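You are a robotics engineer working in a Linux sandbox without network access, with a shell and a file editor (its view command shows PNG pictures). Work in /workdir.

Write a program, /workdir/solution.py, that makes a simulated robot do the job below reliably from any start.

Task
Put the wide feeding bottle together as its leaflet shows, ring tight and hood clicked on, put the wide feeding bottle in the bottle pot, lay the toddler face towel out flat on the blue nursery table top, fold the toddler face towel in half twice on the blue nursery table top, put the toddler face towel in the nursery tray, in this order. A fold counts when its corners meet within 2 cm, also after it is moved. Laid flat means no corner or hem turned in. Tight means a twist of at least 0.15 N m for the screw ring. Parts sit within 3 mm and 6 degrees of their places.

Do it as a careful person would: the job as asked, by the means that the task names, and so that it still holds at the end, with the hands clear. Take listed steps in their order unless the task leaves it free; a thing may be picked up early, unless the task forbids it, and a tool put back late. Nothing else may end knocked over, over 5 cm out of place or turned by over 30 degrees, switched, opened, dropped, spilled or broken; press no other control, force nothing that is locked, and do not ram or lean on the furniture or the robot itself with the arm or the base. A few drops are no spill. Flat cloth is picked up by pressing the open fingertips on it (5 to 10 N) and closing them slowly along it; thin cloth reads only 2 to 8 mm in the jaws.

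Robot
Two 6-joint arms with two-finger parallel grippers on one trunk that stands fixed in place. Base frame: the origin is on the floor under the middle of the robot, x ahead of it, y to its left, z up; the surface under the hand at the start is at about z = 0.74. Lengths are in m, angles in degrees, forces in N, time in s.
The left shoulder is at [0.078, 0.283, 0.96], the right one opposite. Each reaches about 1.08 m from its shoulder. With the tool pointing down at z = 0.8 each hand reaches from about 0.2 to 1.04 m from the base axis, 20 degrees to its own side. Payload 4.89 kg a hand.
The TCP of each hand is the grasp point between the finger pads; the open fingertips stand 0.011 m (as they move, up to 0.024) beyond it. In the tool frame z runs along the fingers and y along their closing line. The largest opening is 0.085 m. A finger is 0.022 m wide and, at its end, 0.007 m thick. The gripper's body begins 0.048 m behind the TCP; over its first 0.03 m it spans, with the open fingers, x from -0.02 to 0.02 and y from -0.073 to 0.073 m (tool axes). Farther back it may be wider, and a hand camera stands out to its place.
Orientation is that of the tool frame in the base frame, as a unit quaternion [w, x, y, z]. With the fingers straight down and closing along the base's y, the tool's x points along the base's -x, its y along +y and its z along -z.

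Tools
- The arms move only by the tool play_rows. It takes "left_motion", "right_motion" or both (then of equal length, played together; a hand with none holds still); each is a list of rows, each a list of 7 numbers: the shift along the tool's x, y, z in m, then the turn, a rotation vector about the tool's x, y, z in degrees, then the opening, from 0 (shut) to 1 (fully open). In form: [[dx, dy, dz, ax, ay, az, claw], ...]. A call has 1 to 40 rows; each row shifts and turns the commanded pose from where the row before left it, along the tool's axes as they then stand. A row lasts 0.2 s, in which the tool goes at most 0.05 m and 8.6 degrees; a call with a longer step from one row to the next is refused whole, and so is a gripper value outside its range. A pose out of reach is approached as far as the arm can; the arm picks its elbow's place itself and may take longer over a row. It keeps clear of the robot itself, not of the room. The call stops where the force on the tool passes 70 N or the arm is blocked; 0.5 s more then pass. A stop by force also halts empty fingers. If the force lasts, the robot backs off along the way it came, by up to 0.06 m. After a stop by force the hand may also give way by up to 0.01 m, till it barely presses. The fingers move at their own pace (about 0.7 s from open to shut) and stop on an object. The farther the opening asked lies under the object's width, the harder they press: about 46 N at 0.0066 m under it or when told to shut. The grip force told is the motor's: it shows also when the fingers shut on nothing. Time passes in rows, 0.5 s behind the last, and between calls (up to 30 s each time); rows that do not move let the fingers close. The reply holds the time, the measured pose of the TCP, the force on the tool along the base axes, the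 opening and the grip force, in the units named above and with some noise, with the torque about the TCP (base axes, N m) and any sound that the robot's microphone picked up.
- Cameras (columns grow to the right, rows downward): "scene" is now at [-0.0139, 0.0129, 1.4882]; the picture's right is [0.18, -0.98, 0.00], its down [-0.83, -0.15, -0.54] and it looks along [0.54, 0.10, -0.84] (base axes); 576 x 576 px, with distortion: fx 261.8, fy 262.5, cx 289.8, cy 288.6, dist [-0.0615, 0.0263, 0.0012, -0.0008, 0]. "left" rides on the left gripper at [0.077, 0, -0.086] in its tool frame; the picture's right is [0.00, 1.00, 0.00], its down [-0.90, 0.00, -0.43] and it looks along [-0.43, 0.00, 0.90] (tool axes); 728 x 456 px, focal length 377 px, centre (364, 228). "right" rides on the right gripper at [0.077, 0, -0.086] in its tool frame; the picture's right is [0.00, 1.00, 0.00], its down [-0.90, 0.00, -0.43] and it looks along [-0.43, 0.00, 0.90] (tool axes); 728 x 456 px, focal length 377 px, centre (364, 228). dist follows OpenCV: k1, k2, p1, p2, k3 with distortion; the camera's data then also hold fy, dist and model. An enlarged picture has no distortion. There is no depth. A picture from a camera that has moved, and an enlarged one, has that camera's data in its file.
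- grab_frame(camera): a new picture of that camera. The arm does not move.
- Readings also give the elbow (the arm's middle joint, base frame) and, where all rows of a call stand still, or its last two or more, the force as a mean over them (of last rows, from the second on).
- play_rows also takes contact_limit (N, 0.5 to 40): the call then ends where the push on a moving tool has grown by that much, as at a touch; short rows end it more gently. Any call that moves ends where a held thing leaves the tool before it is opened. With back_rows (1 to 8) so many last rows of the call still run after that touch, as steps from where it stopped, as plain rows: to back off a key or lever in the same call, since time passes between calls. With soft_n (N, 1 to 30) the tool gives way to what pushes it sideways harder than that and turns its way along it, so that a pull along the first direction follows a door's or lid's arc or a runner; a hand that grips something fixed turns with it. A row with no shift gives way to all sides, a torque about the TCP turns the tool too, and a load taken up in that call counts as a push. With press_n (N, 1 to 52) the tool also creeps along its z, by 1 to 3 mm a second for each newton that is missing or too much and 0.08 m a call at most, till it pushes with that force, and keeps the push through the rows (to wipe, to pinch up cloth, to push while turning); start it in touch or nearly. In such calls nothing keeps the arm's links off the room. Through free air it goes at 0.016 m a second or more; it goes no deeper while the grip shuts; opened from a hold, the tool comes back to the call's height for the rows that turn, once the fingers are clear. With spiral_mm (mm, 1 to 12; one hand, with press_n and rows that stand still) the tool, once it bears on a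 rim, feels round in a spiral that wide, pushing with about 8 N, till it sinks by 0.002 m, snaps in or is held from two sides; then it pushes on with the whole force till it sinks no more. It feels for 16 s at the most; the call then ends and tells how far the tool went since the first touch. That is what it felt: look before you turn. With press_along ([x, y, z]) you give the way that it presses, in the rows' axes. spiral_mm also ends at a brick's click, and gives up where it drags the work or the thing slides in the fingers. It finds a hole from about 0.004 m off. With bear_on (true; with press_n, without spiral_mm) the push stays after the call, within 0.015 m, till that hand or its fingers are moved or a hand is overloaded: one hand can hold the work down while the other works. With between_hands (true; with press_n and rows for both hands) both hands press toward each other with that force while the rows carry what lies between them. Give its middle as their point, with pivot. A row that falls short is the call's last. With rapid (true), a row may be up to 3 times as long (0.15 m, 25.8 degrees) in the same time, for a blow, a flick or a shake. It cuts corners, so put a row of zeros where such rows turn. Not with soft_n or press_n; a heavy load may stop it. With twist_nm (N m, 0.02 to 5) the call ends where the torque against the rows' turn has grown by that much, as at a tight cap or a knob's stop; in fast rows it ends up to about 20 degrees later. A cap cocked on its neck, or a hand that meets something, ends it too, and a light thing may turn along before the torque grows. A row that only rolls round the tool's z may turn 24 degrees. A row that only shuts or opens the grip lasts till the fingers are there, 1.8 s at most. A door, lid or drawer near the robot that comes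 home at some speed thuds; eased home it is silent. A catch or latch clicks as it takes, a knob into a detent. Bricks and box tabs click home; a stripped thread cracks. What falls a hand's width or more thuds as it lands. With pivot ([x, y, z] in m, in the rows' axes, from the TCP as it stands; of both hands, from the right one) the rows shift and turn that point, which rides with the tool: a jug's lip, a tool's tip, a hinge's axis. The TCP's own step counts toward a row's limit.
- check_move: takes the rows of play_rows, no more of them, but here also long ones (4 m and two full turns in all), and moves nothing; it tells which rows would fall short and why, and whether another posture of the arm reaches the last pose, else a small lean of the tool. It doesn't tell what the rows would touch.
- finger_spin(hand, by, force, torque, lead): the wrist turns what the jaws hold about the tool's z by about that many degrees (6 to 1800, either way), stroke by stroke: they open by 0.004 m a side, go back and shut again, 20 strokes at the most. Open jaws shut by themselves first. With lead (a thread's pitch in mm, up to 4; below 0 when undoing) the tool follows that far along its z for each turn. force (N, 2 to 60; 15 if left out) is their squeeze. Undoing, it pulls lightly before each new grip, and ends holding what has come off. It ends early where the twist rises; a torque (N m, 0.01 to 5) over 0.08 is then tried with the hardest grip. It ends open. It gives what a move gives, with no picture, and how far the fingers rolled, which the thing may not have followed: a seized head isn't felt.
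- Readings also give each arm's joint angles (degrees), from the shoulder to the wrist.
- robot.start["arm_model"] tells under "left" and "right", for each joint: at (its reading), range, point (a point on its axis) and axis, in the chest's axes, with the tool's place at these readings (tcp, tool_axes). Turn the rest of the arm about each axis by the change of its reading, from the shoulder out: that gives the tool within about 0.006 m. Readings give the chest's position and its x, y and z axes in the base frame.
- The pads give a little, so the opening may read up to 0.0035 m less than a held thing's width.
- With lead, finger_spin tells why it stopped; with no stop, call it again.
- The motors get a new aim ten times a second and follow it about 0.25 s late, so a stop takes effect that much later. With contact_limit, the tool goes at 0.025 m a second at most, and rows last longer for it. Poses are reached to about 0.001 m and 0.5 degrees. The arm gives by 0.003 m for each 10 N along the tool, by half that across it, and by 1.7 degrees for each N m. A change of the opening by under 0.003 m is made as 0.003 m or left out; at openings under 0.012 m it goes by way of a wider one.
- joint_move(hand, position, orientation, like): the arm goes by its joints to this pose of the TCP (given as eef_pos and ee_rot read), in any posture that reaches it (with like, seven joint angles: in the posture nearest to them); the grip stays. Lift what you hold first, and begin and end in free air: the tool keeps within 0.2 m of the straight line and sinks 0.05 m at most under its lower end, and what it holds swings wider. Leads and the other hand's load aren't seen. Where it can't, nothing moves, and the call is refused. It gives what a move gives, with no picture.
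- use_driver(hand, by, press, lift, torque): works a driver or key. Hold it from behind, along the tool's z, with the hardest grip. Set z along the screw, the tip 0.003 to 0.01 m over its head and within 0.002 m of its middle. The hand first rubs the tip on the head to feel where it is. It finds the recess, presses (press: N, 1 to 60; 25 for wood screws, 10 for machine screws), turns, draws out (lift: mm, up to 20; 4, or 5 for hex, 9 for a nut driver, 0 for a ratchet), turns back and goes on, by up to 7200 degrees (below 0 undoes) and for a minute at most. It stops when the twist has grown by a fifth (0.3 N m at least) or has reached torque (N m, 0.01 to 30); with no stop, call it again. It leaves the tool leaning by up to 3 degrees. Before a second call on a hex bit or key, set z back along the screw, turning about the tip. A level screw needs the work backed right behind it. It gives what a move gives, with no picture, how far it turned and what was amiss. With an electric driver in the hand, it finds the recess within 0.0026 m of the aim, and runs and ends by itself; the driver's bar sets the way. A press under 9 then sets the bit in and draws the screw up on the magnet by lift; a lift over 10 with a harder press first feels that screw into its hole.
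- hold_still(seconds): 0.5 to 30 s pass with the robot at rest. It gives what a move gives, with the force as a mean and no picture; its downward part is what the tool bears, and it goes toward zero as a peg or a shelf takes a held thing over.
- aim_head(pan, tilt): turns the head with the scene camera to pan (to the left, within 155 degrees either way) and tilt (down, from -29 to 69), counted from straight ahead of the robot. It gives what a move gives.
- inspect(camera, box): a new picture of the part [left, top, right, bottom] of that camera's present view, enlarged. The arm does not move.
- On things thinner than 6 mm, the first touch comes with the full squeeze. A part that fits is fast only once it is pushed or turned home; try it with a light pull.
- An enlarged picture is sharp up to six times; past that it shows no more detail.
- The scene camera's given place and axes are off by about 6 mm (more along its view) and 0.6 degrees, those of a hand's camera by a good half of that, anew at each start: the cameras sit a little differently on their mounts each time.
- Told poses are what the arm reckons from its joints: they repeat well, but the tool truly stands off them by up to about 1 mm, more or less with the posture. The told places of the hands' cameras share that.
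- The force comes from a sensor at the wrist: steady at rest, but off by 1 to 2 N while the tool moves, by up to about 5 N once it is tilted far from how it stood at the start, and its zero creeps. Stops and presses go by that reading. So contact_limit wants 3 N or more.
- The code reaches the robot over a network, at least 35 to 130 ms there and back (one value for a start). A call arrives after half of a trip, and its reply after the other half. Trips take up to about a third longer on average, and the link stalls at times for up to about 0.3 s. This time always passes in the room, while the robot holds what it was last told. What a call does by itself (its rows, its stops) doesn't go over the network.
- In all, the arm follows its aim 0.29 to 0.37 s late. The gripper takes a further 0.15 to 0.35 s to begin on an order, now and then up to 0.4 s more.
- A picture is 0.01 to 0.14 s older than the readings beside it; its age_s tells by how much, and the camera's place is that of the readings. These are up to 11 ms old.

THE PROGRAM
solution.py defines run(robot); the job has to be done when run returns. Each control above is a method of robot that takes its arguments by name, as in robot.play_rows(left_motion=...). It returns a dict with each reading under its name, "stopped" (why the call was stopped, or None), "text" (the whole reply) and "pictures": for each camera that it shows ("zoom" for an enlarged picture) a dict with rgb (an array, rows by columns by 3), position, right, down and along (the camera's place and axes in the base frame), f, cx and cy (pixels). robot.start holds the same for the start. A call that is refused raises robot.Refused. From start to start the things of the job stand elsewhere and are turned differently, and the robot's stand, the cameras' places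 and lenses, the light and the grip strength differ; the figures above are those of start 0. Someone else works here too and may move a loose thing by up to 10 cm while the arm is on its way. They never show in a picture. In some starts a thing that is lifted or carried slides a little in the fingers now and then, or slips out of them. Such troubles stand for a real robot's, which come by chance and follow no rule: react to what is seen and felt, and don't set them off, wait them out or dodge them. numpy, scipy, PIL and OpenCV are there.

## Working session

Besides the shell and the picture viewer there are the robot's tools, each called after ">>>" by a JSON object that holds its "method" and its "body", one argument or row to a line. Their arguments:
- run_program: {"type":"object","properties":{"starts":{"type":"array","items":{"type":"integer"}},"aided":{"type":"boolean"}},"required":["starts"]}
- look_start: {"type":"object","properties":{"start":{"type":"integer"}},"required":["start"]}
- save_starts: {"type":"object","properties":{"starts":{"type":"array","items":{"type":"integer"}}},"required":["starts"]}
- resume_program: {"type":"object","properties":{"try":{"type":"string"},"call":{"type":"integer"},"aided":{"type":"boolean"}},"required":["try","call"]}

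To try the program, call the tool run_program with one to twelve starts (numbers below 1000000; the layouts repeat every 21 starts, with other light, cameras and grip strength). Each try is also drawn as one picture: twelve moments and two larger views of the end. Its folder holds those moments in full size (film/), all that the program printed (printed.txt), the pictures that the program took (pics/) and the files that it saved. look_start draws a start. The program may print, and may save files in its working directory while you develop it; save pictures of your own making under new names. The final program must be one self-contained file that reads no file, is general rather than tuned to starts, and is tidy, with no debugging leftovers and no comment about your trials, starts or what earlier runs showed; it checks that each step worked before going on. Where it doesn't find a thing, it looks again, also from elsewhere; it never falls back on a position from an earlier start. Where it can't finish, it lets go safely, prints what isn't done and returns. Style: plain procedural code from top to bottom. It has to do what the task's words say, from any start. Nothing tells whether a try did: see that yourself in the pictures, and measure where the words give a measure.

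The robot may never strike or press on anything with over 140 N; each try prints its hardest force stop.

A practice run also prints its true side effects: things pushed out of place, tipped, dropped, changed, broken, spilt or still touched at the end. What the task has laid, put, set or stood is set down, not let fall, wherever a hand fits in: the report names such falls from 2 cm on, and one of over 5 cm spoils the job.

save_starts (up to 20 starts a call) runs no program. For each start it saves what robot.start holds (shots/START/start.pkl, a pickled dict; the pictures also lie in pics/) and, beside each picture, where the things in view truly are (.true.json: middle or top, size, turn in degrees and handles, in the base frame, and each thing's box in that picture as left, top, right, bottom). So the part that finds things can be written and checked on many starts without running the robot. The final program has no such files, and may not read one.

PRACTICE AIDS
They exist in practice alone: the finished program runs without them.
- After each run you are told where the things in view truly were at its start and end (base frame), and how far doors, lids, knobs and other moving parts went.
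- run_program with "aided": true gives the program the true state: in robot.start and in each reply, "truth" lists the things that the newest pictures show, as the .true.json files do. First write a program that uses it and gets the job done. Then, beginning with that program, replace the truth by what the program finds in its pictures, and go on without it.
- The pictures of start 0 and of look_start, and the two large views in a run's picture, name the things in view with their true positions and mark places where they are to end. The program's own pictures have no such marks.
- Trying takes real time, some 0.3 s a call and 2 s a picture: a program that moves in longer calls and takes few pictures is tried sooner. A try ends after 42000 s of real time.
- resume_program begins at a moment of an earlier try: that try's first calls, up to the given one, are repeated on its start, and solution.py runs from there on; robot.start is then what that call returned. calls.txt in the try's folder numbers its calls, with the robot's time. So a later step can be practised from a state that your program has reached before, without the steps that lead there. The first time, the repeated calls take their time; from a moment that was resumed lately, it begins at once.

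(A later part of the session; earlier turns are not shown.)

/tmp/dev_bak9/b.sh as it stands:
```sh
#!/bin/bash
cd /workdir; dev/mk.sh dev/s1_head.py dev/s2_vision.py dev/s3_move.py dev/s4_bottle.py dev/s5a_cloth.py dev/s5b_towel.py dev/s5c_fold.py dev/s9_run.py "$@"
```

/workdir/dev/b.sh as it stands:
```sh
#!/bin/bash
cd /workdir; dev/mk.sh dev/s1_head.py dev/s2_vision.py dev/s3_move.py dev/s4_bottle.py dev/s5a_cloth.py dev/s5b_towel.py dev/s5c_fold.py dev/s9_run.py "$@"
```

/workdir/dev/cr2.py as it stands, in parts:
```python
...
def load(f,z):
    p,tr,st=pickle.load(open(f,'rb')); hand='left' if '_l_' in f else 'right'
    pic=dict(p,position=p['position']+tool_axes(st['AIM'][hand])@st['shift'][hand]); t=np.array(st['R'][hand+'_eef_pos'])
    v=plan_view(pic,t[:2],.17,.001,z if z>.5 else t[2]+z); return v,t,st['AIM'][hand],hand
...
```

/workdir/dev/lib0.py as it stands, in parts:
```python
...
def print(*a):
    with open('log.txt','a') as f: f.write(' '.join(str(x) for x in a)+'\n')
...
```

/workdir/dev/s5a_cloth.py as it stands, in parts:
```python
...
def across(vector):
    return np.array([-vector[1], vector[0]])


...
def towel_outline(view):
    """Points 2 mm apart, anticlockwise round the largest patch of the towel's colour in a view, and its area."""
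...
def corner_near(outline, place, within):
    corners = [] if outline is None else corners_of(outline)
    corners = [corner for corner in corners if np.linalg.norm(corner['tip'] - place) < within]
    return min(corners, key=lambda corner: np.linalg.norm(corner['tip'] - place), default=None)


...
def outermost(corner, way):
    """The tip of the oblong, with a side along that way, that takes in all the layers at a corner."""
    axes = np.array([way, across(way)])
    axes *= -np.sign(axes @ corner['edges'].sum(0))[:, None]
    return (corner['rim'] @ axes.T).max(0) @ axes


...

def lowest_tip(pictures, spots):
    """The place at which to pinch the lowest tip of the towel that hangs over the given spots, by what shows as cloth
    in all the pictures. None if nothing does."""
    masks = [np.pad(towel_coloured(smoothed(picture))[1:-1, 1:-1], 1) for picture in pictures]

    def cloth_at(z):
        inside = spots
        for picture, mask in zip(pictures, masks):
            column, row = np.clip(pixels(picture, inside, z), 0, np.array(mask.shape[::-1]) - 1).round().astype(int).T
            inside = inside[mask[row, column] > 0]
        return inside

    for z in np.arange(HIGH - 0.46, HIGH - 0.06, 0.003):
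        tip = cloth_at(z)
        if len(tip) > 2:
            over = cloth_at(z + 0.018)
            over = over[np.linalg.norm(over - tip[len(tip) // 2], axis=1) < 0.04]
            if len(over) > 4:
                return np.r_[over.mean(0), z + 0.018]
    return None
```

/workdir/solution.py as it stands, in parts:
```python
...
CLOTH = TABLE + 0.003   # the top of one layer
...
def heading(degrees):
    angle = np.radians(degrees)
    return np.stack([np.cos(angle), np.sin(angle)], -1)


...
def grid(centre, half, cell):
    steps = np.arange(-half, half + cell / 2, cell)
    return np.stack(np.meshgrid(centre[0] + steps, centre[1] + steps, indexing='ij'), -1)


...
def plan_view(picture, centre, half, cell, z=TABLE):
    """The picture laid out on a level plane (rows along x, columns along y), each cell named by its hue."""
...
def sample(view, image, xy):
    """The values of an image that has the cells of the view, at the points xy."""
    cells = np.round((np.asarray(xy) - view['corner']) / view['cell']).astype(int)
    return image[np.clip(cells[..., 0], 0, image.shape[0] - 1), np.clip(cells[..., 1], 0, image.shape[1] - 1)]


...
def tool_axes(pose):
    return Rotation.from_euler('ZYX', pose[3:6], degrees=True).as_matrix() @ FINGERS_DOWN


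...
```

View /tmp/a.png

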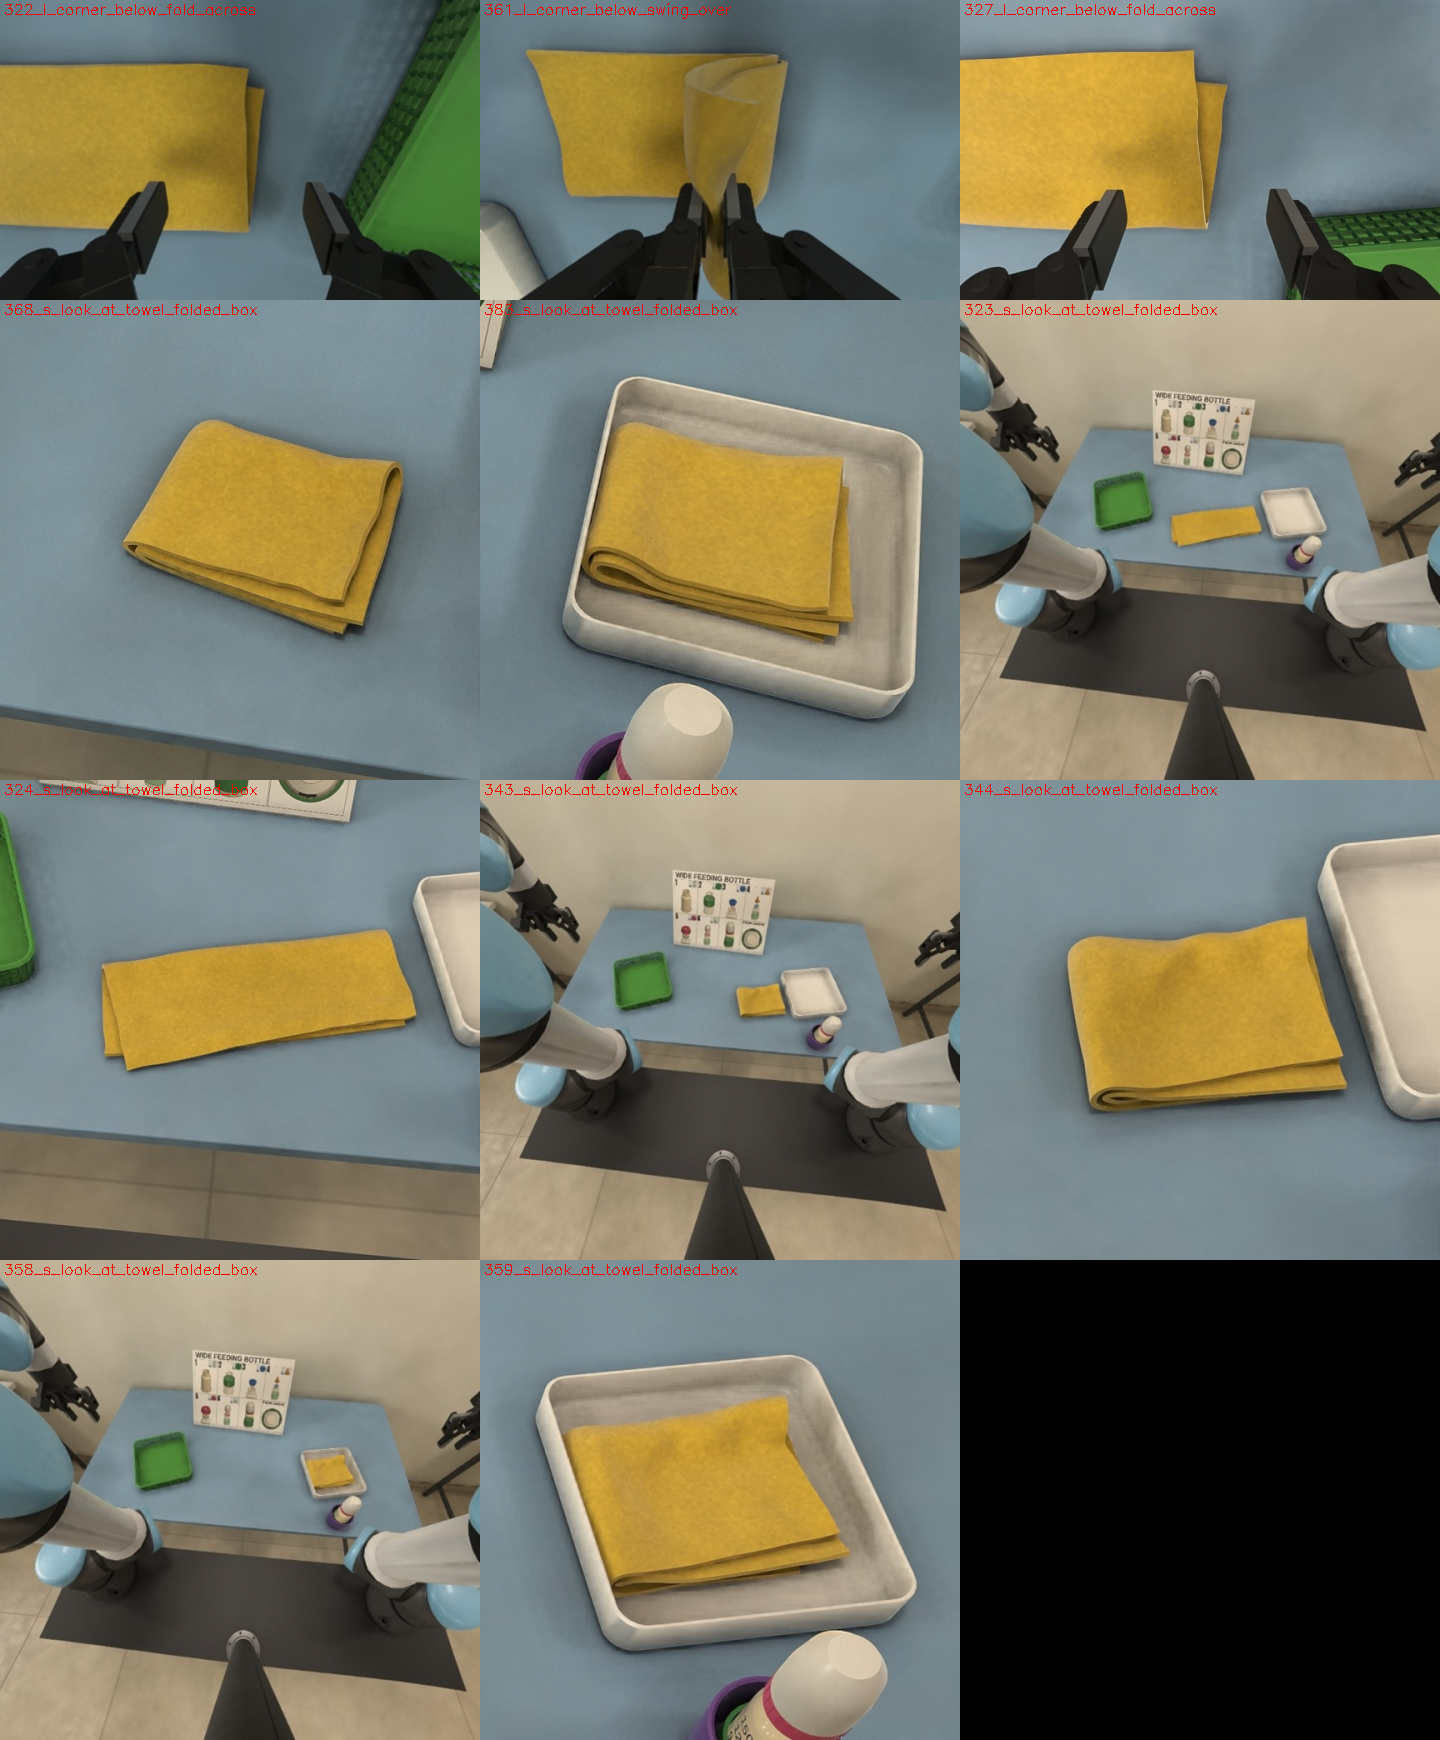

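```bash
cd /workdir; cat > dev/cr4.py <<'E'
"""fold A samples: gauge readings just before release against the true error"""
import sys,pickle,glob,numpy as np,cv2
exec(open('/workdir/solution.py').read().split('# ================= dev')[0])
num=lambda g:int(g.split('/')[-1].split('_')[0])
def ld(f):
    p,tr,st=pickle.load(open(f,'rb')); c=[q for q in tr or [] if 'own_corners' in q]
    return (np.array(c[0]['own_corners']) if c else None),st,p
rows=[]
for f in sorted(sum([glob.glob(d+'/*_s_pinch_fold_length*.pkl') for d in sys.argv[1:]],[])):
    d=f.rsplit('/',1)[0]; n=num(f); fs=sorted(glob.glob(d+'/*_s_*.pkl'),key=num)
    flat=ld([g for g in fs if num(g)<n][-1])[0]; pin,sp,_=ld(f)
    later=[g for g in fs if num(g)>n]
    if len(later)<2 or 'let_go' not in later[0]: continue
    end=ld(later[1])[0]; m=num(later[0])
    for h in('left','right'):
        g=[g for g in sorted(glob.glob(d+f'/*_{h[0]}_fold_gauge*.pkl'),key=num) if n<num(g)<m] or [g for g in sorted(glob.glob(d+f'/*_{h[0]}_shot_let_go.pkl'),key=num) if num(g)>m][:1]
        c,st,p=ld(g[-1]); t=np.array(st['R'][h+'_eef_pos']); t0=np.array(sp['R'][h+'_eef_pos']); aim=st['AIM'][h]
        mv=np.argmin(np.linalg.norm(pin[:,:2]-t0[:2],axis=1)); sy=np.argsort(np.linalg.norm(flat[:,:2]-flat[mv,:2],axis=1))[1]
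        way=heading(aim[3]+90); way*=np.sign(way@(t-t0)[:2]); out=-heading(aim[3])
        v=plan_view(dict(p,position=p['position']+tool_axes(aim)@st['shift'][h]),t[:2],.17,.001,CLOTH)
        pts=grid((0,0),.17,.001)[v['cloth']>0]; a,o=pts@way,pts@out
        side=np.sort(o[a>.02])[-30]; b=np.sort(a[(o>side-.035)&(o<side-.005)]); err=(end[mv]-end[sy])[:2]@way
        if abs(err)>.05: continue
        r=1000*np.array([b[-30],-b[30],side,err,(end[mv]-t)[:2]@way,(end[mv]-end[sy])[:2]@out,(end[mv]-t)[:2]@out]); rows.append(r)
        print(d[5:],n,h[0],'front %.0f back %.0f side %.0f | err %.0f lands %.0f | lat err %.0f inset %.0f'%tuple(r))
R=np.array(rows)
for cols in([0],[1],[0,1]):
    A=np.c_[R[:,cols],np.ones(len(R))]; k=np.linalg.lstsq(A,R[:,3],rcond=None)[0]; print(cols,k.round(2),'sd',(A@k-R[:,3]).std().round(1))
E
python3 dev/cr4.py runs/02[2-5]*
```

```text
022_start4 10 l front 49 back 88 side 28 | err -3 lands 47 | lat err -10 inset 17
022_start4 10 r front 55 back 80 side 13 | err -7 lands 48 | lat err 9 inset 21
023_start4 10 l front 41 back 97 side 26 | err -3 lands 37 | lat err -11 inset 17
023_start4 10 r front 48 back 86 side 6 | err -3 lands 47 | lat err 7 inset 10
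024_start21 306 l front 41 back 84 side 26 | err 12 lands 50 | lat err -12 inset 16
024_start21 306 r front 38 back 94 side 2 | err 2 lands 42 | lat err 7 inset 10
024_start24 458 l front 31 back 109 side 26 | err -7 lands 19 | lat err -21 inset 8
024_start24 458 r front 35 back 105 side 3 | err -16 lands 19 | lat err 16 inset 21
024_start24 690 l front 31 back 136 side 28 | err 9 lands 43 | lat err 263 inset 16
024_start24 690 r front 40 back 124 side 1 | err -9 lands 33 | lat err 263 inset 15
024_start29 311 l front 34 back 89 side 29 | err 19 lands 51 | lat err -23 inset 7
024_start29 311 r front 43 back 90 side 5 | err -6 lands 36 | lat err 13 inset 20
024_start32 278 l front 40 back 131 side 31 | err -34 lands -44 | lat err 262 inset 12
024_start32 278 r front 52 back 112 side 3 | err 34 lands -17 | lat err 262 inset 18
025_start3 117 l front 55 back 83 side 25 | err -6 lands 49 | lat err -15 inset 12
025_start3 117 r front 62 back 63 side 3 | err -8 lands 54 | lat err 10 inset 12
[0] [ 0.02 -2.45] sd 14.7
[1] [-0.07  5.6 ] sd 14.6
[0, 1] [-0.14 -0.11 15.47] sd 14.6
```

```bash
cd /workdir; sed -i 's/if abs(err)>.05: continue/if abs(err)>.05 or abs((end[mv]-end[sy])[:2]@out)>.05: continue/' dev/cr4.py; python3 dev/cr4.py runs/02[2-5]* | tail -3
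```

```text
[0] [-0.28 10.28] sd 8.7
[1] [-0.09  6.01] sd 9.0
[0, 1] [ -1.49  -1.13 164.02] sd 5.7
```

```bash
cd /workdir; cp -r dev /tmp/dev_bak10; python3 - <<'E'
import re
p='dev/s5a_cloth.py'; s=open(p).read()
s=s.replace('''def lowest_tip(pictures, spots):''','''def top_corner(view, tip, axes):
    """The corner of the topmost layer, where layers end near a tip. The two axes point out of the cloth; along each,
    the first edge that is met from within is that layer's."""
    light = cv2.GaussianBlur(np.where(view['cloth'], view['light'], -3), (0, 0), 0.7)
    outward, sideways = np.arange(-0.04, 0.012, 0.001), np.arange(0.022, 0.052, 0.001)
    lines = []
    for out, side in (axes, axes[::-1]):
        slants = np.arange(-0.24, 0.25, 0.03)
        depths = outward[:, None, None] + slants[:, None] * (sideways - sideways.mean())
        strips = sample(view, light, tip + depths[..., None] * out - sideways[:, None] * side)
        steps = np.abs(np.median(strips[2:] - strips[:-2], axis=2))
        first = np.argmax(steps.max(1) > 0.07)
        at, slant = np.unravel_index(steps[first:first + 3].argmax(), steps.shape)
        lines.append(outward[first + at + 1] - slants[slant] * sideways.mean())
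    return tip + np.array(lines) @ axes


def lowest_tip(pictures, spots):''')
open(p,'w').write(s)
E
dev/b.sh dev/dbg.py dev/x6.py; cat > dev/tc.py <<'E'
"""top_corner on saved pictures against the truth"""
import sys,pickle,glob,numpy as np,cv2
exec(open('/workdir/solution.py').read().split('# ================= dev')[0])
tiles=[]
for f in sys.argv[1:]:
    p,tr,st=pickle.load(open(f,'rb')); c=[q for q in tr or [] if 'own_corners' in q]
    if not c: continue
    c=np.array(c[0]['own_corners']); h='left' if '_l_' in f[-60:].split('/')[-1][:7] else 'right' if '_r_' in f.split('/')[-1][:7] else None
    if h: p=dict(p,position=p['position']+tool_axes(st['AIM'][h])@st['shift'][h]); t=np.array(st['R'][h+'_eef_pos'])
    else: p=dict(p,position=p['position']+np.r_[st['offset'],0]); t=c[np.argmin(c[:,1])]
    near=c[np.argmin(np.linalg.norm(c[:,:2]-t[:2],axis=1))]; grp=c[np.linalg.norm(c[:,:2]-near[:2],axis=1)<.05]; grp=grp[np.argsort(grp[:,2])]
    if len(grp)<2: continue
    v=plan_view(p,grp[-1,:2],.11,.001,CLOTH+.005*len(grp)); o=towel_outline(v)[0]; k=corner_near(o,grp[-1,:2],.04)
    if not k: print(f,'none'); continue
    r=cv2.minAreaRect(o.astype(np.float32)); way=heading(r[2]); tip=outermost(k,way); axes=np.array([way,across(way)]); axes*=-np.sign(axes@k['edges'].sum(0))[:,None]
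    top=top_corner(v,tip,axes); true=((grp[:,:2]-tip)@axes.T*1000).round()
    print(f[5:48],'top',((top-tip)@axes.T*1000).round(),'true',true[-1]-true.max(0),'sil off',true.max(0),'z',(grp[:,2]*1000-740).round())
    im=np.clip((v['light']-np.median(v['light'][v['cloth']>0]))*250+150,0,255).astype(np.uint8); im=cv2.cvtColor(cv2.resize(im[50:170,50:170],None,fx=3,fy=3),cv2.COLOR_GRAY2BGR)
    for q,col in [(top,(0,0,255)),(tip,(0,255,0))]+[(g[:2],(255,0,0)) for g in grp]:
        a=((q-v['corner'])/.001-50+.5)*3; cv2.circle(im,(int(a[1]),int(a[0])),3,col,-1)
    tiles.append(im)
while len(tiles)%4: tiles.append(tiles[0]*0)
cv2.imwrite('/tmp/a.png',np.vstack([np.hstack(tiles[i:i+4]) for i in range(0,len(tiles),4)]))
E
python3 dev/tc.py runs/02[23]_start4/026_l*.pkl runs/024_start21/{322,337,351,319,368,383}*.pkl runs/024_start29/{327,324,344,359}*.pkl
```

```text
022_start4/026_l_corner_below_fold_across.p top [ -4. -17.] true [-4. -9.] sil off [-1. -4.] z [ 3. 21.]
023_start4/026_l_corner_below_fold_across.p top [ -8. -12.] true [ -5. -10.] sil off [-1. -3.] z [ 3. 23.]
024_start21/322_l_corner_below_fold_across. top [-14.   3.] true [  0. -12.] sil off [ 1. -4.] z [3. 3.]
024_start21/337_l_corner_below_fold_across. top [-3.  2.] true [  0. -10.] sil off [ 1. -4.] z [3. 3.]
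024_start21/351_l_corner_below_fold_across. top [-5.  3.] true [ 0. -1.] sil off [-9.  1.] z [3. 5.]
024_start21/319_s_look_at_towel_folded_box. top [-18.  -4.] true [0. 0.] sil off [ -2. -12.] z [ 3. 20.]
024_start21/368_s_look_at_towel_folded_box. top [-17. -27.] true [-17. -16.] sil off [-7. -7.] z [ 3. 14. 19. 27.]
024_start21/383_s_look_at_towel_folded_box. top [-17. -12.] true [ -9. -18.] sil off [-9. -0.] z [ 7. 19. 24. 33.]
024_start29/327_l_corner_below_fold_across. top [ 13. -26.] true [-14.   0.] sil off [ 6. -4.] z [3. 8.]
024_start29/324_s_look_at_towel_folded_box. top [-6. -2.] true [-6.  0.] sil off [-2.  0.] z [ 3. 13.]
024_start29/344_s_look_at_towel_folded_box. top [-23.  -1.] true [-19.  -1.] sil off [-3.  3.] z [ 3.  3. 14. 22.]
024_start29/359_s_look_at_towel_folded_box. top [-21.   1.] true [-17.  -5.] sil off [0. 6.] z [ 7.  7. 21. 26.]
```

View /tmp/a.png

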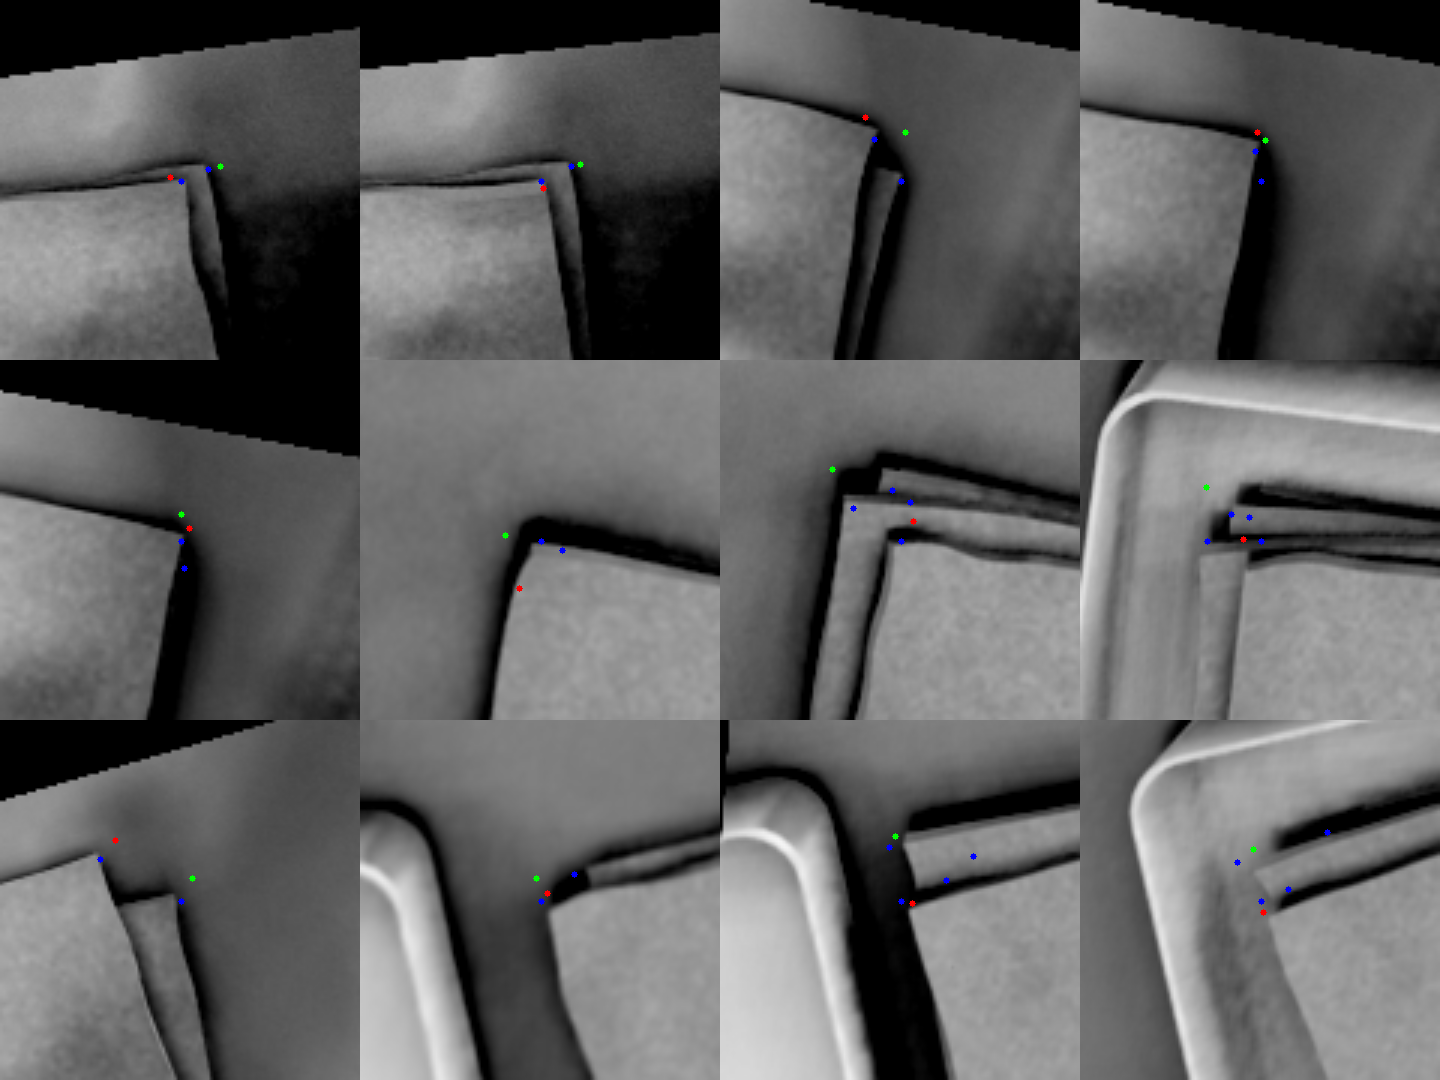

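```bash
cd /workdir; python3 - <<'E'
import re
p='dev/s5a_cloth.py'; s=open(p).read()
a=s.index('def top_corner'); b=s.index('def lowest_tip')
s=s[:a]+'''def top_corner(view, tip, axes):
    """The corner of the topmost layer, where layers end near a tip: as far out as the even cloth reaches from within.
    The two axes point out of the cloth."""
    spots = tip + grid((-0.02, -0.02), 0.04, 0.001) @ axes
    light = cv2.GaussianBlur(sample(view, view['light'], spots), (0, 0), 0.8)
    even = (np.hypot(*np.gradient(light)) < 0.035) & (sample(view, view['cloth'], spots) > 0)
    patches = cv2.connectedComponents(cv2.erode(even.astype(np.uint8), np.ones((3, 3))), connectivity=4)[1]
    top = spots[patches == np.bincount(patches[:25, :25].ravel(), minlength=2)[1:].argmax() + 1]
    return top[np.argmax(top @ axes.sum(0))] + 0.003 * axes.sum(0) if len(top) else tip - 0.04 * axes.sum(0)


'''+s[b:]
open(p,'w').write(s)
E
dev/b.sh dev/dbg.py dev/x6.py; python3 dev/tc.py runs/02[23]_start4/026_l*.pkl runs/024_start21/{322,337,351,319,368,383}*.pkl runs/024_start29/{327,324,344,359}*.pkl
```

```text
022_start4/026_l_corner_below_fold_across.p top [ -5. -11.] true [-4. -9.] sil off [-1. -4.] z [ 3. 21.]
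023_start4/026_l_corner_below_fold_across.p top [ -9. -11.] true [ -5. -10.] sil off [-1. -3.] z [ 3. 23.]
024_start21/322_l_corner_below_fold_across. top [-11.   0.] true [  0. -12.] sil off [ 1. -4.] z [3. 3.]
024_start21/337_l_corner_below_fold_across. top [-3. -1.] true [  0. -10.] sil off [ 1. -4.] z [3. 3.]
024_start21/351_l_corner_below_fold_across. top [-6.  0.] true [ 0. -1.] sil off [-9.  1.] z [3. 5.]
024_start21/319_s_look_at_towel_folded_box. top [-3. -9.] true [0. 0.] sil off [ -2. -12.] z [ 3. 20.]
024_start21/368_s_look_at_towel_folded_box. top [-26. -20.] true [-17. -16.] sil off [-7. -7.] z [ 3. 14. 19. 27.]
024_start21/383_s_look_at_towel_folded_box. top [-28. -12.] true [ -9. -18.] sil off [-9. -0.] z [ 7. 19. 24. 33.]
024_start29/327_l_corner_below_fold_across. top [  6. -31.] true [-14.   0.] sil off [ 6. -4.] z [3. 8.]
024_start29/324_s_look_at_towel_folded_box. top [-12.  -2.] true [-6.  0.] sil off [-2.  0.] z [ 3. 13.]
024_start29/344_s_look_at_towel_folded_box. top [-25.   0.] true [-19.  -1.] sil off [-3.  3.] z [ 3.  3. 14. 22.]
024_start29/359_s_look_at_towel_folded_box. top [-23.   0.] true [-17.  -5.] sil off [0. 6.] z [ 7.  7. 21. 26.]
```

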